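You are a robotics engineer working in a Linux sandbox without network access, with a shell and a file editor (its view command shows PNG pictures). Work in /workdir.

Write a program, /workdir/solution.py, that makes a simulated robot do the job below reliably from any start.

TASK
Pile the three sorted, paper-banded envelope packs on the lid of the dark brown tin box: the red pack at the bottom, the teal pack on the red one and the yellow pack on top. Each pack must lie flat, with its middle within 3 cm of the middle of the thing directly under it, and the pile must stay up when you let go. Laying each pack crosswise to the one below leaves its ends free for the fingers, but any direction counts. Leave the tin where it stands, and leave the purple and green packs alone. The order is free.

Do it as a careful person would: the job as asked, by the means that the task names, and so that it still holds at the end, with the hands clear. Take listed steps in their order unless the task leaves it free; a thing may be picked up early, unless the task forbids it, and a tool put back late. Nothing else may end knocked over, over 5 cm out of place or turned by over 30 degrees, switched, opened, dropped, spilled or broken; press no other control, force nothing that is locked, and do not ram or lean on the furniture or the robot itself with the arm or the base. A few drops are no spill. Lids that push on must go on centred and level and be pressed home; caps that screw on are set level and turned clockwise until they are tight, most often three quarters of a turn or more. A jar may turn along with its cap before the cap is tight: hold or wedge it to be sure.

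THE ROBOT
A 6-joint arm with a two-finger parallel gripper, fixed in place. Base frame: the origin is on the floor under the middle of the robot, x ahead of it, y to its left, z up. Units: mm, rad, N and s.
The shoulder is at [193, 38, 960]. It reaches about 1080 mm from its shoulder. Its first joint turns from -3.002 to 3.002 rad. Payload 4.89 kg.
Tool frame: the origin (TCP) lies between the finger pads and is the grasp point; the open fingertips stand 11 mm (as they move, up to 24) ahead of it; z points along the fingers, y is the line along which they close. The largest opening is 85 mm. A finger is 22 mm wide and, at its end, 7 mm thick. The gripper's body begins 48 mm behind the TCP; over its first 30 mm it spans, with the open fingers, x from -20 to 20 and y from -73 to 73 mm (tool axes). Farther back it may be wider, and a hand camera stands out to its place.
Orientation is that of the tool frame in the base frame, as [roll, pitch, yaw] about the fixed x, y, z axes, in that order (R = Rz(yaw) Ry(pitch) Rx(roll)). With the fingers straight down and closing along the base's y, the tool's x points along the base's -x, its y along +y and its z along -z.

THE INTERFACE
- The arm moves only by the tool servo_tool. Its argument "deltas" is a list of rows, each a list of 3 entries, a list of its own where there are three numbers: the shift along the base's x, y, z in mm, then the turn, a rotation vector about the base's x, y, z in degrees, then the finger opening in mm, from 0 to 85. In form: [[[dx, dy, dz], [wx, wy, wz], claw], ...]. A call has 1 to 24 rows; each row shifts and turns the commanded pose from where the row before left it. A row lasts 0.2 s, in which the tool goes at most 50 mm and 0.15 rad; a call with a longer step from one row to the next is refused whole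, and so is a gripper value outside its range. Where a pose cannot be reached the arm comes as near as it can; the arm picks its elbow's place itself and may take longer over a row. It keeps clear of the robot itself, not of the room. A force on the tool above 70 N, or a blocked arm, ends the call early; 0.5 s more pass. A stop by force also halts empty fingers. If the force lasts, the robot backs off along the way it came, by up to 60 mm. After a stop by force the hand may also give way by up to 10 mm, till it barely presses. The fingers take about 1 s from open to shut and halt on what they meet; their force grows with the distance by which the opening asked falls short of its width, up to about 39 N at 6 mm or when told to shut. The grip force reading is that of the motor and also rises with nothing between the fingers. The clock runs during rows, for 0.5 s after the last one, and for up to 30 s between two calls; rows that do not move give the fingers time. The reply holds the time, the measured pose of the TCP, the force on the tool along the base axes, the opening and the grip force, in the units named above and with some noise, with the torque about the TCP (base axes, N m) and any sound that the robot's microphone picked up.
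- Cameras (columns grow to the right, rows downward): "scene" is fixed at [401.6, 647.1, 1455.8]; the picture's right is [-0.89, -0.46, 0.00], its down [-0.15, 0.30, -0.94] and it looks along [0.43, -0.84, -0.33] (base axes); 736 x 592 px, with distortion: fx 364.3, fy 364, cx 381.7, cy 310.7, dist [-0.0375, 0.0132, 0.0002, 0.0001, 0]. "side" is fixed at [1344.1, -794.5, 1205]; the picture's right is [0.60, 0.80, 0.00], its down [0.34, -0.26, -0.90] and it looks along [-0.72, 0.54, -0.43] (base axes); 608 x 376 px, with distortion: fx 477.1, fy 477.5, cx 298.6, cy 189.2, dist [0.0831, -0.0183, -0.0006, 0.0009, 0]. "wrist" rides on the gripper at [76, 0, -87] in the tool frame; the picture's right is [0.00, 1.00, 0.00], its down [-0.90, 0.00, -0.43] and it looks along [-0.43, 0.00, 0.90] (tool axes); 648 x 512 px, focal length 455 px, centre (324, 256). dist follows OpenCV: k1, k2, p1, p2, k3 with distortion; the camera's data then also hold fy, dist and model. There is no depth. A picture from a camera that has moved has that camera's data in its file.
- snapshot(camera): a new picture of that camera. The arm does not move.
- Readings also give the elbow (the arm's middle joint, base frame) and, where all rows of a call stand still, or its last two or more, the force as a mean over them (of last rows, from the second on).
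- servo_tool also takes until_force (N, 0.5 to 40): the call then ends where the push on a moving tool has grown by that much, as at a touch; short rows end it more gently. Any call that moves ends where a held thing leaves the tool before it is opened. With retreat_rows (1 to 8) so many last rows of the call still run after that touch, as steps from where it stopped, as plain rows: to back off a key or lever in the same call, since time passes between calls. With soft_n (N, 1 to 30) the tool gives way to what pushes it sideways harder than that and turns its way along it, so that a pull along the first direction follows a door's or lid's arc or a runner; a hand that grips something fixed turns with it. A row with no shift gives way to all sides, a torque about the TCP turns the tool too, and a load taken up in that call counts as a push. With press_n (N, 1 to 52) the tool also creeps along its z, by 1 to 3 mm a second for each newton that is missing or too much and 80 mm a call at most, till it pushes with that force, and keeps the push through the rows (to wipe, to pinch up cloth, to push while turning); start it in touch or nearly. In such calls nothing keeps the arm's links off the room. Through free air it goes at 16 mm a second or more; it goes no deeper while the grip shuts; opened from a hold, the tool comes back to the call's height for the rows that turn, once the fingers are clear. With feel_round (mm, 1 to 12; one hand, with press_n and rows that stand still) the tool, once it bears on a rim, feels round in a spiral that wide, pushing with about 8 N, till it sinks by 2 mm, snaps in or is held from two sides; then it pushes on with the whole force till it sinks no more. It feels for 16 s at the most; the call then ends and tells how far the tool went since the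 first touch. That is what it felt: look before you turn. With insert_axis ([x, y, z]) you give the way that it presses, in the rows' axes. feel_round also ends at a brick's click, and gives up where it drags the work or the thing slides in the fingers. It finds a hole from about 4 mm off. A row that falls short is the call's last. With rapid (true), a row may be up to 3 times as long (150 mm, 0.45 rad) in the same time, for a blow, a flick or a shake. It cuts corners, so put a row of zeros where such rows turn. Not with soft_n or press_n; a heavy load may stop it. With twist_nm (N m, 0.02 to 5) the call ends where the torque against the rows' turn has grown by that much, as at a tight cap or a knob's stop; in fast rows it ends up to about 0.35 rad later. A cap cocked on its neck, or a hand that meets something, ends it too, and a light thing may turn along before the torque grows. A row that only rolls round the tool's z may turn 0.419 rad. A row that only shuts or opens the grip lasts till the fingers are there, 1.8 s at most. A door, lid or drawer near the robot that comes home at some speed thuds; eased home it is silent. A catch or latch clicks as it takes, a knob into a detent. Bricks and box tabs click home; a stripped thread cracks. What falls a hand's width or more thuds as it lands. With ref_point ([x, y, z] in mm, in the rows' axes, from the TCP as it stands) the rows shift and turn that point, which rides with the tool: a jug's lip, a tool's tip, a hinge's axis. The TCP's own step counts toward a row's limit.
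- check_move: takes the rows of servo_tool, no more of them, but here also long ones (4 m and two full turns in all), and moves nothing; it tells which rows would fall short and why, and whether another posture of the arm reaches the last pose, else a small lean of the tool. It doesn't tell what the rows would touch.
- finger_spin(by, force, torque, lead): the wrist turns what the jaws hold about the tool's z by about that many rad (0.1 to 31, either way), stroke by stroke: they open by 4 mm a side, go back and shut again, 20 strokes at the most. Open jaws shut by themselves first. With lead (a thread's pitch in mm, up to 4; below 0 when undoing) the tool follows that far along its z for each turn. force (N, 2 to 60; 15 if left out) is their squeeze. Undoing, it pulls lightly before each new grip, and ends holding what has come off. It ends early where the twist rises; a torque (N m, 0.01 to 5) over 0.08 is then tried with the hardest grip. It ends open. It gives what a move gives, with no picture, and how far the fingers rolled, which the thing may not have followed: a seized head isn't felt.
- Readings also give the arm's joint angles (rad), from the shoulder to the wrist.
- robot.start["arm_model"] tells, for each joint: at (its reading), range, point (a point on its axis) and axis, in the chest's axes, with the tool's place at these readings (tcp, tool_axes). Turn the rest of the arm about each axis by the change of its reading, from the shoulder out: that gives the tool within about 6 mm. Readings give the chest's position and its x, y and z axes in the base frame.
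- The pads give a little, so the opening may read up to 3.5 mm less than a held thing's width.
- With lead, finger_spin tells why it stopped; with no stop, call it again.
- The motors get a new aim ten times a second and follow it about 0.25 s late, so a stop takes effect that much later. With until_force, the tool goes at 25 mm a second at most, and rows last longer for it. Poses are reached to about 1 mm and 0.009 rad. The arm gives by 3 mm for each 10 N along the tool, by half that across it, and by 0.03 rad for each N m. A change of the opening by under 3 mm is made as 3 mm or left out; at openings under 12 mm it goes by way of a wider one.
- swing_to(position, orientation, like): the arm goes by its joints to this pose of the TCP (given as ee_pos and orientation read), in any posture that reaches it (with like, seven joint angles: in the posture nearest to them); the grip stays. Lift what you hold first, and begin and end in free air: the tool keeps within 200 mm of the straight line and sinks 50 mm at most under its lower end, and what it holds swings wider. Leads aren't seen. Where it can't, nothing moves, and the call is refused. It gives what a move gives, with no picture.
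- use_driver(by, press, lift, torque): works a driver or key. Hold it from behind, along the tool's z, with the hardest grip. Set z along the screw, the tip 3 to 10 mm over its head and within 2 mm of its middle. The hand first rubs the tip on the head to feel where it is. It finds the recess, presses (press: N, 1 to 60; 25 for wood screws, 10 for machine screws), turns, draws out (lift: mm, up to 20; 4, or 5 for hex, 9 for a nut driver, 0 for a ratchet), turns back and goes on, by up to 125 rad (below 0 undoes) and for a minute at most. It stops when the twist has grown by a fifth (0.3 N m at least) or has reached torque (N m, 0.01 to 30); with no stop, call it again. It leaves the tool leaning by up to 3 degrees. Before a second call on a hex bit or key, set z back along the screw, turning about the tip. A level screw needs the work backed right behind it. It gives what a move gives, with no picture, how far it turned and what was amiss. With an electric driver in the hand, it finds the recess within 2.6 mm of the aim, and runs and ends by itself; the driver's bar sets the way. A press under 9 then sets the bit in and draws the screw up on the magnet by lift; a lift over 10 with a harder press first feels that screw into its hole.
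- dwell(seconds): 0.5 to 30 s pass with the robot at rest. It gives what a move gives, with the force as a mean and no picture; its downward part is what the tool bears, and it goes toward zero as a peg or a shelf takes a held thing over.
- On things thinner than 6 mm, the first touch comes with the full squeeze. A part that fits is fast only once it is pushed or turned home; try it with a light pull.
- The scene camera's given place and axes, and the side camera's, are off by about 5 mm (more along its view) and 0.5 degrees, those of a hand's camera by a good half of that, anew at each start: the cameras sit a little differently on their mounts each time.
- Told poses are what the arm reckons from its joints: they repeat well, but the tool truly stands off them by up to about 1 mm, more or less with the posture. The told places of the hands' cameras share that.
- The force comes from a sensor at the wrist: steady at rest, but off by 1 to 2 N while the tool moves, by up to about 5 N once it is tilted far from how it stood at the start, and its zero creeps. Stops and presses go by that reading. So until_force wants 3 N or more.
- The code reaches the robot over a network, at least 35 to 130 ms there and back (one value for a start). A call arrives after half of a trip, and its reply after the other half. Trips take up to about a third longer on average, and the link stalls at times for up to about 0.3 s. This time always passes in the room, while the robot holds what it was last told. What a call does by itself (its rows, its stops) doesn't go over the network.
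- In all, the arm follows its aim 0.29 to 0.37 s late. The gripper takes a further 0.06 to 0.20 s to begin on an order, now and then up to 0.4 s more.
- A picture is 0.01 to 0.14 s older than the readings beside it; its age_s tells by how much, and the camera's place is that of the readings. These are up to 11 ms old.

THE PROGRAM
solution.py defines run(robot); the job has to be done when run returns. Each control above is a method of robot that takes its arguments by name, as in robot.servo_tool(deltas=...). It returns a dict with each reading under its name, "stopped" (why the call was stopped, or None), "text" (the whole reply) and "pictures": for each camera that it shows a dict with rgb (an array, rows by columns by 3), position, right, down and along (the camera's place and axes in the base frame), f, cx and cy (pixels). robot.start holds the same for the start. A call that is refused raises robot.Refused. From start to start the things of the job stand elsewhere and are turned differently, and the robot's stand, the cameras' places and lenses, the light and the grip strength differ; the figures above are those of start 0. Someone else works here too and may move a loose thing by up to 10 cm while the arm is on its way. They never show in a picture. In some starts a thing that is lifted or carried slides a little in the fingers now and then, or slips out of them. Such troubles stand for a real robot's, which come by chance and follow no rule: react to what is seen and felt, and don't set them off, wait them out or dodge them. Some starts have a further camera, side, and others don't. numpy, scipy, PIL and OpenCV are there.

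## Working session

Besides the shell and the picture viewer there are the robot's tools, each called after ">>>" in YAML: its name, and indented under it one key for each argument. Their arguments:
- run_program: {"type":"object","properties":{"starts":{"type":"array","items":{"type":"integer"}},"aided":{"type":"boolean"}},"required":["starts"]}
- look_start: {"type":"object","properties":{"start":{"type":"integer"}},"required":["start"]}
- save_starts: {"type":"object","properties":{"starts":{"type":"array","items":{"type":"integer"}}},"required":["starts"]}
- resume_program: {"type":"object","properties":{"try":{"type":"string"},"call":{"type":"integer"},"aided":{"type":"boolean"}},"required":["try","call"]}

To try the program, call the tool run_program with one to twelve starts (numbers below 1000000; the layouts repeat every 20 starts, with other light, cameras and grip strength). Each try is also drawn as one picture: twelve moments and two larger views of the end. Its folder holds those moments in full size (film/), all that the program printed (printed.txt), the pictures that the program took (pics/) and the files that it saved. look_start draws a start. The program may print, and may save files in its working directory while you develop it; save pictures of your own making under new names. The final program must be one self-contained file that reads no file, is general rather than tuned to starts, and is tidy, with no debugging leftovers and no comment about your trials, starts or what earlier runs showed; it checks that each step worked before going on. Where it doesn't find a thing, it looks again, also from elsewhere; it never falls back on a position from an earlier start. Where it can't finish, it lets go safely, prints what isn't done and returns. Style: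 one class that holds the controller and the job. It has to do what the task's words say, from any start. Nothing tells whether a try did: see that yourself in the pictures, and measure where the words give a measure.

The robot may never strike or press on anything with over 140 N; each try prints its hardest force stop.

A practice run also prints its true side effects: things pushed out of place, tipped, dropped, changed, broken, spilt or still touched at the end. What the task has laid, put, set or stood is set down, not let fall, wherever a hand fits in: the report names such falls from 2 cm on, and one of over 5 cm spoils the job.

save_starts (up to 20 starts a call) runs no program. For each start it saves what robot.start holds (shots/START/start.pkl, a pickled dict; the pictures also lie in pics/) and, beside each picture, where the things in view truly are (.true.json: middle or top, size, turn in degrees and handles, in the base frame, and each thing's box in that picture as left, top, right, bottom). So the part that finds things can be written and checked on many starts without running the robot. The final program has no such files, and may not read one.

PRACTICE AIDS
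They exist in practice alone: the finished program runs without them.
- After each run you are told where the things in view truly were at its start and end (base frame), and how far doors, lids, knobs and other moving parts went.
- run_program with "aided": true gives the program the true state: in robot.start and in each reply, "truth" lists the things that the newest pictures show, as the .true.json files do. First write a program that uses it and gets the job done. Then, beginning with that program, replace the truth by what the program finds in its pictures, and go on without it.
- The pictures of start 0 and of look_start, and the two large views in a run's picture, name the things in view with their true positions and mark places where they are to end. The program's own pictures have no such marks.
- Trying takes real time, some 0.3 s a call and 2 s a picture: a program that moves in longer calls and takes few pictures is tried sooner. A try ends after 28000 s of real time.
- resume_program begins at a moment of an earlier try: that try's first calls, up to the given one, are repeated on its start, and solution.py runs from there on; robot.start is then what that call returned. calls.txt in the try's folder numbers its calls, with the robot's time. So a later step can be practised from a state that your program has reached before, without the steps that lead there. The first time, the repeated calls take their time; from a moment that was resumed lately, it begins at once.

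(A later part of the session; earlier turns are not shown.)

```bash
cd /workdir && ls && wc -l src/*.py && cat src/head.py src/motion.py
```

```text
base.py
col.py
e1.py
e2.py
e3.py
e4.py
kin.py
mk.sh
off.py
pics
runs
sheet.py
shots
solution.py
src
start0
t1.py
t2.py
t3.py
t4.py
t5.py
t6.py
t7.py
t8.py
t9.py
util.py
v
   28 src/collect.py
   70 src/head.py
  205 src/job.py
   92 src/look.py
  257 src/motion.py
  114 src/plan.py
   20 src/probe.py
  249 src/vision.py
 1035 total
"""Pile the red, teal and yellow envelope packs on the tin.

The packs are wider than the jaws open. Each is therefore slid by its top until one end
overhangs the table's edge, pinched there by its faces with a level hand, and laid on the
pile so that the lower finger stays beside whatever carries it.

Units: mm, rad, N. A thing's pose is [x, y, height of its underside, yaw of its long axis].
"""
import itertools
from types import SimpleNamespace

import cv2
import numpy as np
from numpy.lib.stride_tricks import sliding_window_view
from scipy.optimize import least_squares
from scipy.spatial.transform import Rotation


class PackPiler:
    """The arm's controller, its eyes and the job."""

    ORDER = ("red", "teal", "yellow")
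    PACK = np.array([146.0, 111.0, 16.0])
    TIN = np.array([150.0, 100.0, 95.0])
    BAND = 38.0
    # The pen basket as two cylinders of radius and height: its bowl and its handle.
    BASKET = ((170.0, 225.0), (60.0, 400.0))
    # Colours as the logarithms of red and of blue over green, with the table for white.
    HUES = {"red": (0.48, 0.04), "teal": (-0.43, 0.04), "yellow": (0.05, -0.45), "tin": (0.27, -0.24)}
    # The floor plan: the spans in x and y that the arm can work in, and the size of a cell.
    FIELD, CELL = ((420.0, 1180.0), (-880.0, 560.0)), 4.0
    # Where the hand goes to overlook the table: x, y, z and its roll in degrees.
    LOOKOUTS = np.array([(540, -480, 1190, 197), (680, -300, 1100, -110), (620, -150, 1190, 180), (680, -50, 1140, 110), (620, 170, 1190, 180)], float)
    UP = np.array([0.0, 0.0, 1.0])

    # Arm: upper arm, forearm, sideways offset of the wrist, wrist link, wrist to grasp point.
    UPPER, FORE, OFFSET, LINK, HAND = 425.0, 392.0, 134.0, 100.0, 242.1
    LENS = np.array([76.0, 0.0, -87.0])
    STAND = (np.array([35.0, -55.0, 0.0, 0.0]), np.array([300.0, 350.0, 800.0]))
    # The two postures of the wrist. UPRIGHT reaches farthest with the fingers pointing down;
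    # LEVEL keeps the forearm above a level hand.
    UPRIGHT, LEVEL = 1, -1

    # Finger openings for pressing on a pack, for reaching round it and for letting go of it.
    PRESSING, REACHING, RELEASING = 70.0, 44.0, 24.0
    # How far the hand stands off before a pinch, hovers over the pile, and keeps its lower finger from it.
    STAND_OFF, HOVER, FINGER_GAP = 55.0, 42.0, 9.0
    # The offset from the thing underneath that the job allows, and that from which a pack is put right.
    ALLOWED, UNTIDY = 30.0, 22.0

    def __init__(self, robot):
        self.robot = robot
        model = robot.start["arm_model"]
        self.shoulder = np.add(robot.start["chest position"], model["point"][0])
        self.limits = np.delete(np.array(model["range"]), 2, axis=0)
        self.opening = 85.0
        self.table = 735.0
        self.edge = (480.0, 0.0)
        self.table_felt = False
        self.basket = None
        self.clutter = None
        self.things = {}
        self.held = None
        self.origin = None
        self.unloaded = 0.0
        self.mount = np.zeros(6)
        self.white = None
        self.read(robot.start)
        self.aim = self.pose

    # ------------------------------------------------------------------ geometry

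    @staticmethod
    def along(angle):
        """Level unit vector(s) at this angle from the base's x."""
        return np.stack([np.cos(angle), np.sin(angle), np.zeros_like(angle)], -1)

    @staticmethod
    def turned(points, angle):
        """Points turned about the vertical."""
        c, s = np.cos(angle), np.sin(angle)
        x, y, z = np.moveaxis(np.asarray(points, float), -1, 0)
        return np.stack(np.broadcast_arrays(c * x - s * y, s * x + c * y, z), -1)

    def placed(self, points, pose):
        """Points of a thing's own frame in the base frame."""
        return self.turned(points, pose[3]) + pose[:3]

    def compose(self, outer, inner):
        """Poses that are given in the frame of others, in the base frame."""
        return np.concatenate([self.turned(inner[..., :3], outer[..., 3]) + outer[..., :3], outer[..., 3:] + inner[..., 3:]], -1)

    def relative(self, outer, pose):
        """Poses of the base frame in the frame of others."""
        return np.concatenate([self.turned(pose[..., :3] - outer[..., :3], -outer[..., 3]), pose[..., 3:] - outer[..., 3:]], -1)

    @staticmethod
    def half_turn(angle):
        """The equivalent of an axis' direction that lies between -90 and 90 degrees."""
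        return (angle + np.pi / 2) % np.pi - np.pi / 2

    @staticmethod
    def tip(opening):
        """How far the fingertips stand ahead of the grasp point."""
        return np.sqrt(57.2 ** 2 - (opening / 2 - 5.7) ** 2) - 33.0

    def frame(self, heading, tilt, roll):
        """Tool axes for fingers tilted from straight down toward a heading; at roll 0 the camera is uppermost."""
        heading, tilt, roll = (np.asarray(a, float) for a in np.broadcast_arrays(heading, tilt, roll))
        ahead, tilt, roll = self.along(heading), tilt[..., None], roll[..., None]
        z = np.sin(tilt) * ahead - np.cos(tilt) * self.UP
        top = np.cos(tilt) * ahead + np.sin(tilt) * self.UP
        x = np.cos(roll) * top + np.sin(roll) * np.cross(z, top)
        return np.stack([x, np.cross(z, x), z], -1)

    def level(self, heading):
        """Tool axes for a level hand whose jaws close vertically."""
        return self.frame(heading, np.pi / 2, np.pi / 2)

    def size(self, name):
        return self.TIN if name == "tin" else self.PACK

    def top(self, name):
        return self.things[name][2] + self.size(name)[2]

    def others(self, name):
        return {other: pose for other, pose in self.things.items() if other != name}

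    # ---------------------------------------------------------------- kinematics

    def forward(self, joints):
        """Grasp point, tool axes and the arm's skeleton for rows of six joint angles."""
        q = np.moveaxis(np.atleast_2d(joints), -1, 0)[..., None]
        out = self.along(q[0, ..., 0])
        side = np.cross(self.UP, out)
        elbow = self.shoulder + self.UPPER * (np.sin(q[1]) * out + np.cos(q[1]) * self.UP)
        wrist = elbow + self.FORE * (np.sin(q[1] + q[2]) * out + np.cos(q[1] + q[2]) * self.UP)
        pitch = q[1] + q[2] - q[3]
        link = np.cos(pitch) * out - np.sin(pitch) * self.UP
        z = np.cos(q[4]) * side - np.sin(q[4]) * (np.sin(pitch) * out + np.cos(pitch) * self.UP)
        x = -np.cos(q[5]) * link - np.sin(q[5]) * np.cross(z, link)
        point = wrist + self.OFFSET * side + self.LINK * link + self.HAND * z
        return point, np.stack([x, np.cross(z, x), z], -1), (elbow, wrist, side, link)

    def inverse(self, point, axes, posture):
        """Joint angles for rows of tool poses; NaN where a limit or a singularity is near."""
        point = np.atleast_2d(point)
        axes = np.broadcast_to(axes, point.shape + (3,))
        z = axes[..., 2]
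        centre = point - self.HAND * z - self.shoulder
        with np.errstate(invalid="ignore", divide="ignore"):
            turn = np.arctan2(centre[..., 1], centre[..., 0]) - np.arcsin(
                self.OFFSET / np.hypot(centre[..., 0], centre[..., 1]))
            out = self.along(turn)
            bend = posture * np.arccos((z * np.cross(self.UP, out)).sum(-1))
            pitch = np.arctan2(-posture * (z * out).sum(-1), -posture * z[..., 2])
            link = np.cos(pitch)[..., None] * out - np.sin(pitch)[..., None] * self.UP
            wrist = centre - self.LINK * link
            far, high = (wrist * out).sum(-1), wrist[..., 2]
            elbow = np.arccos((far ** 2 + high ** 2 - self.UPPER ** 2 - self.FORE ** 2) / (2 * self.UPPER * self.FORE))
            lift = np.arctan2(far, high) - np.arctan2(self.FORE * np.sin(elbow), self.UPPER + self.FORE * np.cos(elbow))
            nod = (lift + elbow - pitch - self.limits[3, 0]) % (2 * np.pi) + self.limits[3, 0]
            roll = np.arctan2(-(axes[..., 0] * np.cross(z, link)).sum(-1), -(axes[..., 0] * link).sum(-1))
            joints = np.stack([turn, lift, elbow, nod, bend, roll], -1)
            good = ((joints > self.limits[:, 0] + 0.08) & (joints < self.limits[:, 1] - 0.08)).all(-1)
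            good &= (elbow > 0.35) & (np.abs(bend) > 0.3) & (np.abs(bend) < 2.55)
        return np.where(good[..., None], joints, np.nan)

    # ----------------------------------------------------------------- clearance

    def hand_spheres(self, opening):
        """Rows of centre (tool frame) and radius that cover the hand, first the pads, then the rest."""
        tip, half = self.tip(opening), opening / 2
        pads = [(side * x, s * (half + out), tip - back, radius) for s in (-1, 1) for side in (-1, 1) for x, out, back, radius in (
            (8, 3.3, 3, 3.5), (8, 3.3, 11, 3.5), (8, 3.3, 22, 3.5), (4, 9, 16, 4.5), (4, 9, 24, 4.5), (7, 8, 33, 6))]
        rest = [(0, 0, -80, 38), (0, 0, -115, 45), (0, 0, -150, 45), (0, 0, -190, 47), (0, 0, -242, 52),
                (0, 0, -265, 48), (82, 0, -98, 34), (52, 0, -112, 22)]
        for s in (-1, 1):
            rest += [(x, s * (half + out), tip - back, 10) for x in (-8, 8) for out, back in ((9, 45), (24, 51))]
            rest += [(0, s * (half / 2 + 46), -58, 17), (0, s * 59, -80, 19), (0, s * (half / 2 + 12), -60, 22)]
        return np.array(pads, float), np.array(rest, float)

    def outline(self, size, spacing=18.0):
        """Points round a footprint of this size, in its own frame."""
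        corners = np.array([[1, 1, 0], [-1, 1, 0], [-1, -1, 0], [1, -1, 0], [1, 1, 0]]) * size / 2
        return np.vstack([np.linspace(a, b, int(np.linalg.norm(b - a) / spacing) + 1, endpoint=False)
                          for a, b in zip(corners, corners[1:])])

    def box_distance(self, points, pose, size):
        """Signed distance of points from an upright box."""
        over = np.abs(self.turned(points - pose[:3], -pose[3]) - [0, 0, size[2] / 2]) - size / 2
        return np.linalg.norm(np.maximum(over, 0), axis=-1) + np.minimum(over.max(-1), 0)

    def inland(self, points):
        """How far points lie behind the table's front edge."""
        offset, heading = self.edge
        return np.asarray(points)[..., :2] @ self.along(heading)[:2] - offset

    def distance(self, points, things):
        """Distance of points from the nearest of these things, the basket and the table."""
        gaps = [self.box_distance(points, pose, self.size(name)) for name, pose in things.items()]
        height = points[..., 2] - self.table
        if self.basket is not None:
            radial = np.linalg.norm(points[..., :2] - self.basket, axis=-1)
            gaps += [np.maximum(radial - radius, height - top) for radius, top in self.BASKET]
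        return np.min(gaps + [np.maximum(height, -self.inland(points))], axis=0)

    def clearance(self, joints, opening, things=None, pads=True, load=True):
        """For rows of joint angles: the least gap between the arm, with its load, and anything known."""
        things = self.things if things is None else things
        point, axes, (elbow, wrist, side, link) = self.forward(joints)
        pad, hand = self.hand_spheres(opening)
        hand = np.vstack([hand] + [pad] * pads + [self.held] * (load and self.held is not None))
        centres = point[:, None] + np.einsum("nij,kj->nki", axes, hand[:, :3])
        forearm = np.stack([wrist + share * (elbow - wrist) for share in np.linspace(0, 0.8, 6)], 1)
        housings = np.stack([wrist + out * side + on * link
                             for out, on in ((-20, 0), (70, 0), (134, -20), (134, 0), (134, 50))], 1)
        own = np.linalg.norm(centres[:, :, None] - forearm[:, None], axis=-1).min(-1) - hand[:, 3] - 45
        centres = np.concatenate([centres, forearm, housings], 1)
        radii = np.concatenate([hand[:, 3], np.full(11, 50.0)])
        gaps = np.minimum(self.distance(centres, things), self.box_distance(centres, *self.STAND)) - radii
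        return np.nan_to_num(np.minimum(gaps.min(-1), own.min(-1)), nan=-1e3)

    # -------------------------------------------------------------------- motion

    def read(self, reply):
        self.reply = reply
        self.pose = (np.array(reply["ee_pos"], float), Rotation.from_euler("xyz", reply["orientation"]).as_matrix())
        self.joints = np.delete(np.array(reply["joint angles"], float), 2)
        self.force = np.array(reply["ft_force"], float)

    def rows(self, points, axes, opening):
        """Servo rows that lead from the present aim through these poses."""
        turns = Rotation.from_matrix(np.concatenate([[self.aim[1]], axes]))
        turns = (turns[1:] * turns[:-1].inv()).as_rotvec(degrees=True)
        shifts = np.diff(np.vstack([self.aim[0], points]), axis=0)
        return [[shift.tolist(), turn.tolist(), float(opening)] for shift, turn in zip(shifts, turns)]

    def follow(self, points, axes, **guard):
        """Servo through these poses; False if a call was stopped early."""
        for first in range(0, len(points), 24):
            part = slice(first, first + 24)
            self.read(self.robot.servo_tool(deltas=self.rows(points[part], axes[part], self.opening), **guard))
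            if self.reply["stopped"]:
                self.aim = self.pose
                return False
            self.aim = (points[part][-1], axes[part][-1])
        return True

    def between(self, start, end, step, least=1):
        """Poses along the straight way from one tool pose to another, the first left out."""
        turn = Rotation.from_matrix(end[1] @ start[1].T).as_rotvec()
        count = int(max(least, np.ceil(np.linalg.norm(end[0] - start[0]) / step), np.ceil(np.linalg.norm(turn) * 300 / step)))
        shares = np.arange(1, count + 1)[:, None] / count
        return start[0] + shares * (end[0] - start[0]), Rotation.from_rotvec(shares * turn).as_matrix() @ start[1]

    def line(self, point, axes=None, step=30.0, **guard):
        """Go straight to a pose; False if stopped on the way."""
        end = (np.asarray(point, float), self.aim[1] if axes is None else axes)
        if self.follow(*self.between(self.aim, end, step), **guard):
            return True
        # The gripper may take a pack that it only presses on for one that it holds and loses.
        mistaken = self.held is None and "left the tool" in self.reply["stopped"]
        return mistaken and self.follow(*self.between(self.aim, end, step), **guard)

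    def rest(self, rows=3):
        """Stand still, so that the fingers get where they are going and the force reads steadily."""
        return self.follow(np.tile(self.aim[0], (rows, 1)), np.tile(self.aim[1], (rows, 1, 1)))

    def grip(self, opening):
        self.opening = opening
        self.rest(1)

    def settle(self, point, axes):
        """In free air: go straight to a pose and take out what error is left."""
        for _ in range(3):
            self.aim = self.pose
            if not self.line(point, axes):
                return False
            miss = Rotation.from_matrix(axes @ self.pose[1].T).magnitude()
            if np.linalg.norm(self.pose[0] - point) < 1.0 and miss < 0.008:
                break
        self.aim = (np.asarray(point, float), axes)
        return np.linalg.norm(self.pose[0] - point) < 3.0

    def joint_way(self, start, end):
        """Joint angles along the even way between two postures, in steps that fit a servo row."""
        point, axes, _ = self.forward(np.linspace(start, end, 21))
        turns = Rotation.from_matrix(axes)
        longest = max(np.linalg.norm(np.diff(point, axis=0), axis=1).max() / 42, (turns[1:] * turns[:-1].inv()).magnitude().max() / 0.13)
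        return np.linspace(start, end, int(np.ceil(20 * longest)) + 2)[1:]

    def route(self, start, goal):
        """A clear way between two postures of the same kind, if need be by raised waypoints, or None."""
        ends = np.array([start, goal])
        need = min(25.0, self.clearance(ends, self.opening).min() - 2)
        point, axes, _ = self.forward(ends)
        posture = np.sign(goal[4])
        stops = [[[]] + [[q] for rise in (60, 130, 220) for q in self.inverse(p + rise * self.UP, a, posture) if np.isfinite(q[0])]
                 for p, a in zip(point, axes)]
        ways = [[start] + first + middle + last + [goal] for first in stops[0] for last in stops[1]
                for middle in ([], [self.turnover(posture)])]
        for way in sorted(ways, key=lambda w: np.abs(np.diff(w, axis=0)).max(1).sum()):
            joints = np.vstack([self.joint_way(a, b) for a, b in zip(way, way[1:])])
            if self.clearance(joints, self.opening).min() >= need:
                return joints
        return None

    def turnover(self, posture):
        """The posture, high and near the robot, in which the wrist is turned over."""
        return np.array([-0.8, 0.1, 1.7, 1.0, 0.7 * posture, 1.0])

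    def travel(self, goal):
        """Go through free air to these joint angles; False if there is no way or the arm fell short."""
        posture = np.sign(goal[4])
        if np.sign(self.joints[4]) != posture:
            if not self.travel(self.turnover(-posture)):
                return False
            point, axes, _ = self.forward(self.turnover(posture))
            self.read(self.robot.swing_to(position=point[0].tolist(), like=np.insert(self.turnover(posture), 2, 0.0).tolist(),
                                          orientation=Rotation.from_matrix(axes[0]).as_euler("xyz").tolist()))
        self.aim = self.pose
        way = self.route(self.joints, goal)
        if way is None or not self.follow(*self.forward(way)[:2]):
            return False
        return np.abs(self.joints - goal).max() < 0.08
```

```bash
cd /workdir && cat src/vision.py src/look.py
```

```text
    # ------------------------------------------------------------------ pictures

    @staticmethod
    def ramp(value, low, high):
        """0 at low, rising evenly to 1 at high."""
        return np.clip((value - low) / (high - low), 0.0, 1.0)

    @staticmethod
    def sample(image, pixels):
        """The image at a table of pixels; NaN outside of it."""
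        return cv2.remap(image, pixels.clip(-1e4, 1e4).astype(np.float32), None, cv2.INTER_LINEAR, borderValue=np.nan)

    def project(self, view, points):
        """Pixels and depths of points in a picture."""
        local = ((points - view.lens) @ view.axes.T - self.mount[:3]) @ Rotation.from_rotvec(self.mount[3:]).as_matrix()
        depth = np.maximum(local[..., 2:], 1.0)
        return view.centre + view.focal * local[..., :2] / depth, depth[..., 0]

    def snap(self):
        """A wrist picture in log colours, with the fingers blanked out."""
        self.rest(1)
        picture = self.robot.snapshot(camera="wrist")["pictures"]["wrist"]
        colour = np.log(cv2.GaussianBlur(np.asarray(picture["rgb"], np.float32), (0, 0), 0.8) + 6)
        view = SimpleNamespace(lens=np.array(picture["position"], float), focal=picture["f"], colour=colour, tints={},
                               axes=np.array([picture[key] for key in ("right", "down", "along")], float),
                               centre=np.array([picture["cx"], picture["cy"]]) - 0.5)
        half, tip = self.reply["grip_width"] / 2, self.tip(self.reply["grip_width"])
        slack = 1.5 if self.mount.any() else 5.0
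        for side in (-1, 1):
            finger = [(s * (wide + slack), side * (half + out), z) for s in (-1, 1) for wide, out, z in (
                (11, -slack, tip + slack), (11, 8 + slack, tip + slack), (15, 25 + slack, tip - 38),
                (15, -slack, -60), (15, 55, -60))]
            pixels = self.project(view, self.pose[0] + np.array(finger) @ self.pose[1].T)[0]
            cv2.fillConvexPoly(colour, cv2.convexHull(pixels.astype(np.int32)), (np.nan,) * 3)
        return view

    def tabletop(self, view):
        """The colours that a picture shows where the front of the table should be."""
        cells = self.cells(self.table)[::2, ::2]
        colours = self.sample(view.colour, self.project(view, cells)[0])
        return colours[np.isfinite(colours[..., 0]) & (self.inland(cells) > 20) & (cells[..., 0] < self.FIELD[0][1] - 150)]

    def balance(self, views):
        """Take the table's colour for white."""
        colours = np.vstack([self.tabletop(view) for view in views])
        self.white = np.median(colours[colours.min(1) > np.median(colours.min(1))], axis=0)

    def tint(self, view, name):
        """For each pixel, from 0 to 1: how well its colour suits this thing."""
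        if name not in view.tints:
            bare = self.tabletop(view) - self.white
            bare = bare[np.ptp(bare, axis=1) < 0.2, 1]
            colour = view.colour - self.white
            light = colour[..., 1] - (np.percentile(bare, 60) if len(bare) > 300 else 0.0)
            hue = colour[..., 0] - colour[..., 1] + 1j * (colour[..., 2] - colour[..., 1])
            if name == "table":
                tint = self.ramp(np.abs(hue), 0.38, 0.18) * self.ramp(light, -1.2, -0.8)
            elif name == "basket":
                wires = np.nan_to_num(self.ramp(light, -0.7, -1.2)).astype(np.float32)
                tint = cv2.morphologyEx(wires, cv2.MORPH_CLOSE, np.ones((19, 19))) + 0 * light
            else:
                match = hue / complex(*self.HUES[name])
                tint = self.ramp(match.real, 0.2, 0.75) * self.ramp(np.abs(match.imag) / (0.4 + np.abs(match.real)), 0.4, 0.2)
                if name == "tin":
                    tint = np.maximum(tint * self.ramp(colour[..., 2] - colour[..., 1] + light, -0.1, -0.5), self.ramp(light, -0.55, -1.0))
            view.tints[name] = tint.astype(np.float32)
        return view.tints[name]

    # ------------------------------------------------------------ finding things

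    def cells(self, height):
        """The grid of the floor plan, at a height."""
        x, y = np.meshgrid(*(np.arange(*span, self.CELL) for span in self.FIELD), indexing="ij")
        return np.stack([x, y, np.full(x.shape, height)], -1)

    def hidden(self, points, view, name=None):
        """Which of these points some other known thing hides from the camera."""
        sight = view.lens - points
        sight /= np.linalg.norm(sight, axis=-1, keepdims=True)
        rays = points[..., None, :] + np.array([3, 12, 26, 42, 65, 95, 130, 180])[:, None] * sight[..., None, :]
        covered = np.zeros(points.shape[:-1], bool)
        for other, pose in self.things.items():
            if other != name:
                covered |= (self.box_distance(rays, pose, self.size(other)) < -0.5).any(-1)
        return covered

    def plans(self, views, name, heights):
        """For each picture a floor plan: 1 where the thing's colour shows at all these heights, NaN where unseen."""
        return np.array([np.min([self.sample(self.tint(view, name), self.project(view, self.cells(height))[0])
                                 for height in heights], axis=0) for view in views])

    @staticmethod
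    def vote(plans):
        """The floor plans' joint evidence, from -1 to 1; 0 where nothing is seen."""
        return (np.nansum(2 * plans - 1, axis=0) / np.maximum(np.isfinite(plans).sum(0), 1)).astype(np.float32)

    def stencil(self, size, yaw):
        """A patch of the floor plan round a footprint: each cell's place in its frame and distance from it."""
        steps = self.CELL * np.arange(-45, 46)
        steps = steps[np.abs(steps) < np.hypot(*size[:2]) / 2 + 20]
        x, y = np.meshgrid(steps, steps, indexing="ij")
        local = self.turned(np.stack([x, y, 0 * x], -1), -yaw)[..., :2]
        return local, (np.abs(local) - size[:2] / 2).max(-1)

    def peak(self, evidence, inside, around):
        """Score and cell of the place where the evidence best fills one mask and avoids the other."""
        kernel = (inside / inside.sum() - around / around.sum()) / 2
        scores = cv2.filter2D(evidence, -1, kernel, borderType=cv2.BORDER_CONSTANT)
        return scores.max(), np.unravel_index(scores.argmax(), scores.shape)

    def search(self, name, views, height):
        """The likeliest rough pose of a thing that stands at this height."""
        size, cells = self.size(name), self.cells(height)
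        evidence = self.vote(self.plans(views, name, (height, height + size[2])))
        for other, pose in self.things.items():
            if other != name and pose[2] > height + size[2] - 4:
                evidence[self.box_distance(self.cells(pose[2] + 1), pose, self.size(other)) < 4] = 0
        if name == "tin":
            evidence[self.inland(cells) < 3] = 0
        found = []
        for yaw in np.radians(np.arange(-90, 90, 7.5)):
            local, distance = self.stencil(size, yaw)
            band = np.abs(local[..., 0]) < (0 if name == "tin" else self.BAND / 2)
            score, cell = self.peak(evidence, (distance < 0) & ~band, (distance < 16) & ((distance > 2) | band))
            found.append((score, *cells[cell], yaw))
        return np.array(max(found)[1:])

    def rims(self, name, pose, view):
        """The edges that bound a thing's colour in a picture: points on them, their way, and the way into the colour."""
        size = self.size(name)
        eye = self.turned(view.lens - pose[:3], -pose[3])
        if name == "tin":  # Its sides mirror the table: only the lid has a sharp outline.
            blocks, heights = [(-size[0] / 2, size[0] / 2)], (size[2] - 4, size[2])
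        else:
            blocks, heights = [(-size[0] / 2, -self.BAND / 2), (self.BAND / 2, size[0] / 2)], (0, size[2])
        rims = []
        for ends in blocks:
            bounds = np.array([ends, (-size[1] / 2, size[1] / 2), heights])
            shown = np.stack([eye < bounds[:, 0], eye > bounds[:, 1]], 1)
            shown[0] &= np.abs(ends) > self.BAND
            for (way, face, back), i, j in itertools.product(itertools.permutations(range(3)), (0, 1), (0, 1)):
                if shown[face, i] and not shown[back, j]:
                    rim = np.zeros((3, 12, 3))
                    rim[0, :, way] = bounds[way, 0] + np.linspace(0.1, 0.9, 12) * np.ptp(bounds[way])
                    rim[0, :, face], rim[0, :, back] = bounds[face, i], bounds[back, j]
                    rim[1, :, way], rim[2, :, back] = np.ptp(bounds[way]) / 100, 1 - 2 * j
                    rims.append(rim)
        return np.concatenate(rims + [np.zeros((3, 0, 3))], 1)

    def trace(self, name, pose, view, reach):
        """Follow a thing's expected outline and find where, within this reach, its colour really ends."""
        points, way, inward = self.rims(name, pose, view)
        pixels, depth = self.project(view, self.placed(points, pose))
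        way, inward = (self.project(view, self.placed(points + step, pose))[0] - pixels for step in (way, inward))
        length = np.linalg.norm(way, axis=1) + 1e-9
        normals = way[:, ::-1] * [1, -1] / length[:, None]
        normals *= -np.sign((normals * inward).sum(1))[:, None]
        keep = (length > 0.2) & (depth > 30) & ~self.hidden(self.placed(points, pose), view, name)
        if not keep.any():
            return None
        scale = depth / view.focal
        span = np.maximum(reach / scale, 3.0)[:, None]
        steps = np.arange(-int(span[keep].max()) - 3, int(span[keep].max()) + 4)
        # The tin's colour varies with its sheen, but it always has less blue than the table, shadows included.
        image = -view.colour[..., 2] if name == "tin" else self.tint(view, name)
        profile = self.sample(image, pixels[:, None] + steps[:, None] * normals[:, None])
        keep &= np.isfinite(profile[:, np.abs(steps) <= 4]).all(1)
        if not keep.any():
            return None
        slopes = sliding_window_view(np.nan_to_num(profile[:, :-1] - profile[:, 1:]), 6, axis=1)
        near = np.abs(steps[3:-3]) / span
        best = np.argmax(slopes.sum(-1) * (1 - near / 2) * (near <= 1), axis=1)
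        slope = slopes[np.arange(len(best)), best]
        weight = np.maximum(slope, 0) ** 2 + 1e-9
        shift = steps[3:-3][best] + weight @ np.linspace(-2.5, 2.5, 6) / weight.sum(1)
        return SimpleNamespace(view=view, points=points[keep], normals=normals[keep], scale=scale[keep],
                               pixels=(pixels + shift[:, None] * normals)[keep], found=slope.sum(1)[keep] > 0.25)

    def traces(self, name, pose, views, reach):
        return [trace for view in views if (trace := self.trace(name, pose, view, reach))]

    def misfit(self, traces, pose):
        """How far each traced point lies from the outline of a thing in this pose, in units of its uncertainty."""
        return np.concatenate([((self.project(t.view, self.placed(t.points, pose))[0] - t.pixels) * t.normals).sum(1)[t.found]
                               * (t.scale / (0.6 + t.scale / 2))[t.found] for t in traces] + [[]])

    def fit(self, name, pose, views, reach=14.0, any_height=False):
        """Fit a thing's outline to the pictures: its pose, and the share and number of outline points that agree."""
        start, change, leeway = pose, np.zeros(4), np.array([30.0, 30.0, 10.0 * any_height, 0.3])
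        for reach in (reach, reach / 2, 5.0, 3.0):
            traces = self.traces(name, pose, views, reach)
            change = least_squares(lambda c: np.append(self.misfit(traces, start + c * leeway), c), change,
                                   loss="soft_l1" if reach > 5 else "cauchy", ftol=1e-4).x
            pose = start + change * leeway
        agreeing = np.sum(np.abs(self.misfit(traces, pose)) < 2.0)
        return pose, agreeing / max(sum(len(t.points) for t in traces), 1), agreeing

    def calibrate(self, views):
        """Adjust the camera's place on its mount and the table's height until all pictures agree."""
        names = [name for name, pose in self.things.items() if pose[2] < self.table + 8]
        for reach in (9.0, 5.0, 3.0):
            traces = [self.traces(name, self.things[name], views, reach) for name in names]

            def misfits(values):
                self.mount, self.table = values[:6], values[6]
                for name, (x, y, yaw) in zip(names, values[7:].reshape(-1, 3)):
                    self.things[name] = np.array([x, y, self.table, yaw])
                prior = self.mount / ([1.0] * 3 + [0.002] * 3)
                return np.concatenate([self.misfit(t, self.things[name]) for name, t in zip(names, traces)] + [prior])

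            values = np.concatenate([self.mount, [self.table]] + [self.things[name][[0, 1, 3]] for name in names])
            misfits(least_squares(misfits, values, x_scale="jac", loss="soft_l1").x)

    def find_edge(self, views):
        """The table's front edge, as a line through the places where the floor gives way to it."""
        cells = self.cells(self.table)
        plans = self.plans(views, "table", [self.table])
        slopes = sliding_window_view(np.nan_to_num(np.diff(plans, axis=1)), 4, axis=1)
        drops = slopes.sum(-1) * (np.nancumsum(plans, axis=1)[:, :-4] < 8)
        view, column = np.nonzero(drops.max(1) > 0.6)
        if len(view) < 60:
            return False
        row = drops.argmax(1)[view, column]
        weight = np.maximum(slopes[view, row, column], 0)
        x = cells[row, column, 0] + self.CELL * (weight @ np.arange(0.5, 4) / weight.sum(1))
        y = cells[row, column, 1]
        # From in front of the table its side shows as well, and the edge seems nearer than it is.
        doubt = 1 + np.maximum(x - np.array([v.lens[0] for v in views])[view], 0) / 8
        line = least_squares(lambda e: (x * np.cos(e[1]) + y * np.sin(e[1]) - e[0]) / doubt, [np.median(x), 0.0],
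                             x_scale=[1.0, 0.002], loss="cauchy")
        self.edge = tuple(line.x)
        return np.median(np.abs(line.fun)) < 2.0

    def find_basket(self, views):
        """The place of the tall black basket, if there is one."""
        evidence = self.vote(self.plans(views, "basket", (self.table + 20, self.table + 120)))
        evidence[self.inland(self.cells(self.table)) < 0] = 0
        radial = np.linalg.norm(self.stencil(np.full(2, 2 * self.BASKET[0][0]), 0.0)[0], axis=-1) / self.BASKET[0][0]
        score, cell = self.peak(evidence, radial < 0.78, (radial > 0.85) & (radial < 1.0))
        self.basket = self.cells(self.table)[cell][:2] if score > 0.3 else None

    def find_clutter(self, views):
        """Mark the cells where neither bare table nor a known thing was seen."""
        cells = self.cells(self.table)
        bare = (self.plans(views, "table", [self.table]) > 0.5).any(0) | (self.inland(cells) < 10)
        for name, pose in self.things.items():
            bare |= self.box_distance(self.cells(pose[2]), pose, self.size(name)) < 12 + 0.7 * (self.top(name) - self.table)
        self.clutter = cv2.morphologyEx((~bare).astype(np.uint8), cv2.MORPH_OPEN, np.ones((3, 3)))

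    # ------------------------------------------------------------------- looking

    @staticmethod
    def require(condition, trouble):
        if not condition:
            raise RuntimeError(trouble)

    def locate(self, name, views, guesses):
        """Find a thing in these pictures, near one of the guesses or else anywhere; False if it is not in them."""
        heights = {self.table} | {self.top(other) for other in self.others(name) if name != "tin"}
        searched = ((self.search(name, views, height), 30) for height in sorted(heights))
        for guess, least in itertools.chain(((guess, 18) for guess in guesses), searched):
            pose, share, count = self.fit(name, guess, views)
            if share > (0.55 if name == "tin" else 0.65) and count >= least:
                self.things[name] = pose
                return True
        return False

    def lookouts(self, attempt):
        """Postures from which the whole front of the table is in view; they differ from one attempt to the next."""
        scatter = np.random.default_rng(attempt).uniform(-1, 1, (len(self.LOOKOUTS), 4)) * min(attempt, 1)
        for x, y, z, roll in self.LOOKOUTS + scatter * [15, 40, 15, 12]:
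            points = np.array([[x, y, z - drop] for drop in (0, 25, 50)])
            joints = self.inverse(points, self.frame(0.0, 0.0, np.radians(roll)), self.UPRIGHT)
            yield from joints[np.isfinite(joints[:, 0])][:1]

    def orient(self, views):
        """From the first pictures: white, the table, and the camera's place on its mount."""
        self.balance(views)
        self.require(self.find_edge(views), "the table's edge was not found")
        for name in ("tin",) + self.ORDER:
            pose, share, _ = self.fit(name, self.search(name, views, self.table), views)
            if share > 0.25:
                self.things[name] = pose
        self.require(len(self.things) > 1, "the tin and the packs were not found")
        self.calibrate(views)

    def survey(self, attempt):
        """Look the whole table over and find everything anew."""
        self.opening = 85.0
        views = [self.snap() for joints in self.lookouts(attempt) if self.travel(joints)]
        self.require(len(views) > 2, "the arm could not get a view of the table")
        if not self.mount.any():
            self.orient(views)
        self.require(self.find_edge(views), "the table's edge was not found")
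        self.find_basket(views)
        before = dict(self.things)
        for name in sorted(self.ORDER, key=lambda pack: -before[pack][2] if pack in before else -np.inf) + ["tin"]:
            guesses, covered = [], False
            if name in before:
                guesses.append(before[name])
                for cover, pose in self.others(name).items():
                    if abs(pose[2] - self.top(name)) < 4:
                        covered = True
                        if cover in before and np.linalg.norm(pose[:2] - before[cover][:2]) > 20:
                            guesses.append(self.compose(pose, self.relative(before[cover], before[name])))
            if not self.locate(name, views, guesses):
                self.things.pop(name, None)
                if covered:
                    self.things[name] = guesses[-1]
        self.find_clutter(views)

    def viewpoints(self, name):
        """Postures from which a thing is seen whole from above, the handiest first."""
        target = np.append(self.things[name][:2], self.top(name))
        outward = np.arctan2(target[1] - self.shoulder[1], target[0] - self.shoulder[0])
        grid = np.radians(list(itertools.product((-35, 0, 35), (0, 15, 30, 45), range(-180, 180, 45))))
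        axes = self.frame(outward + grid[:, 0], grid[:, 1], grid[:, 2])
        sight = axes @ [-0.3, 0.0, 0.954]
        joints = self.inverse(target - 340 * sight - axes @ self.LENS, axes, np.sign(self.joints[4]))
        cost = np.abs(joints - self.joints).max(1) + 8 * (1 + sight[:, 2])
        usable = self.clearance(joints, self.opening) > 30
        return joints[usable][np.argsort(cost[usable])]

    def look(self, name):
        """Measure a thing from above, from several sides if need be."""
        tried = []
        for joints in self.viewpoints(name):
            if len(tried) < 3 and all(np.abs(joints - other).max() > 0.7 for other in tried):
                tried.append(joints)
                if self.travel(joints):
                    pose, share, count = self.fit(name, self.things[name], [self.snap()])
                    if share > 0.65 and count >= 28:
                        self.things[name] = pose
                        return
        raise RuntimeError(f"{self.called(name)} is no longer where it was")

    def glimpse(self, name, expected, view):
        """The pose of a pack right in front of the camera, or None if it is not about where it is expected."""
        pose, share, count = self.fit(name, expected, [view], reach=22.0, any_height=True)
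        return pose if share > 0.6 and count >= 18 and abs(pose[2] - expected[2]) < 12 else None
```

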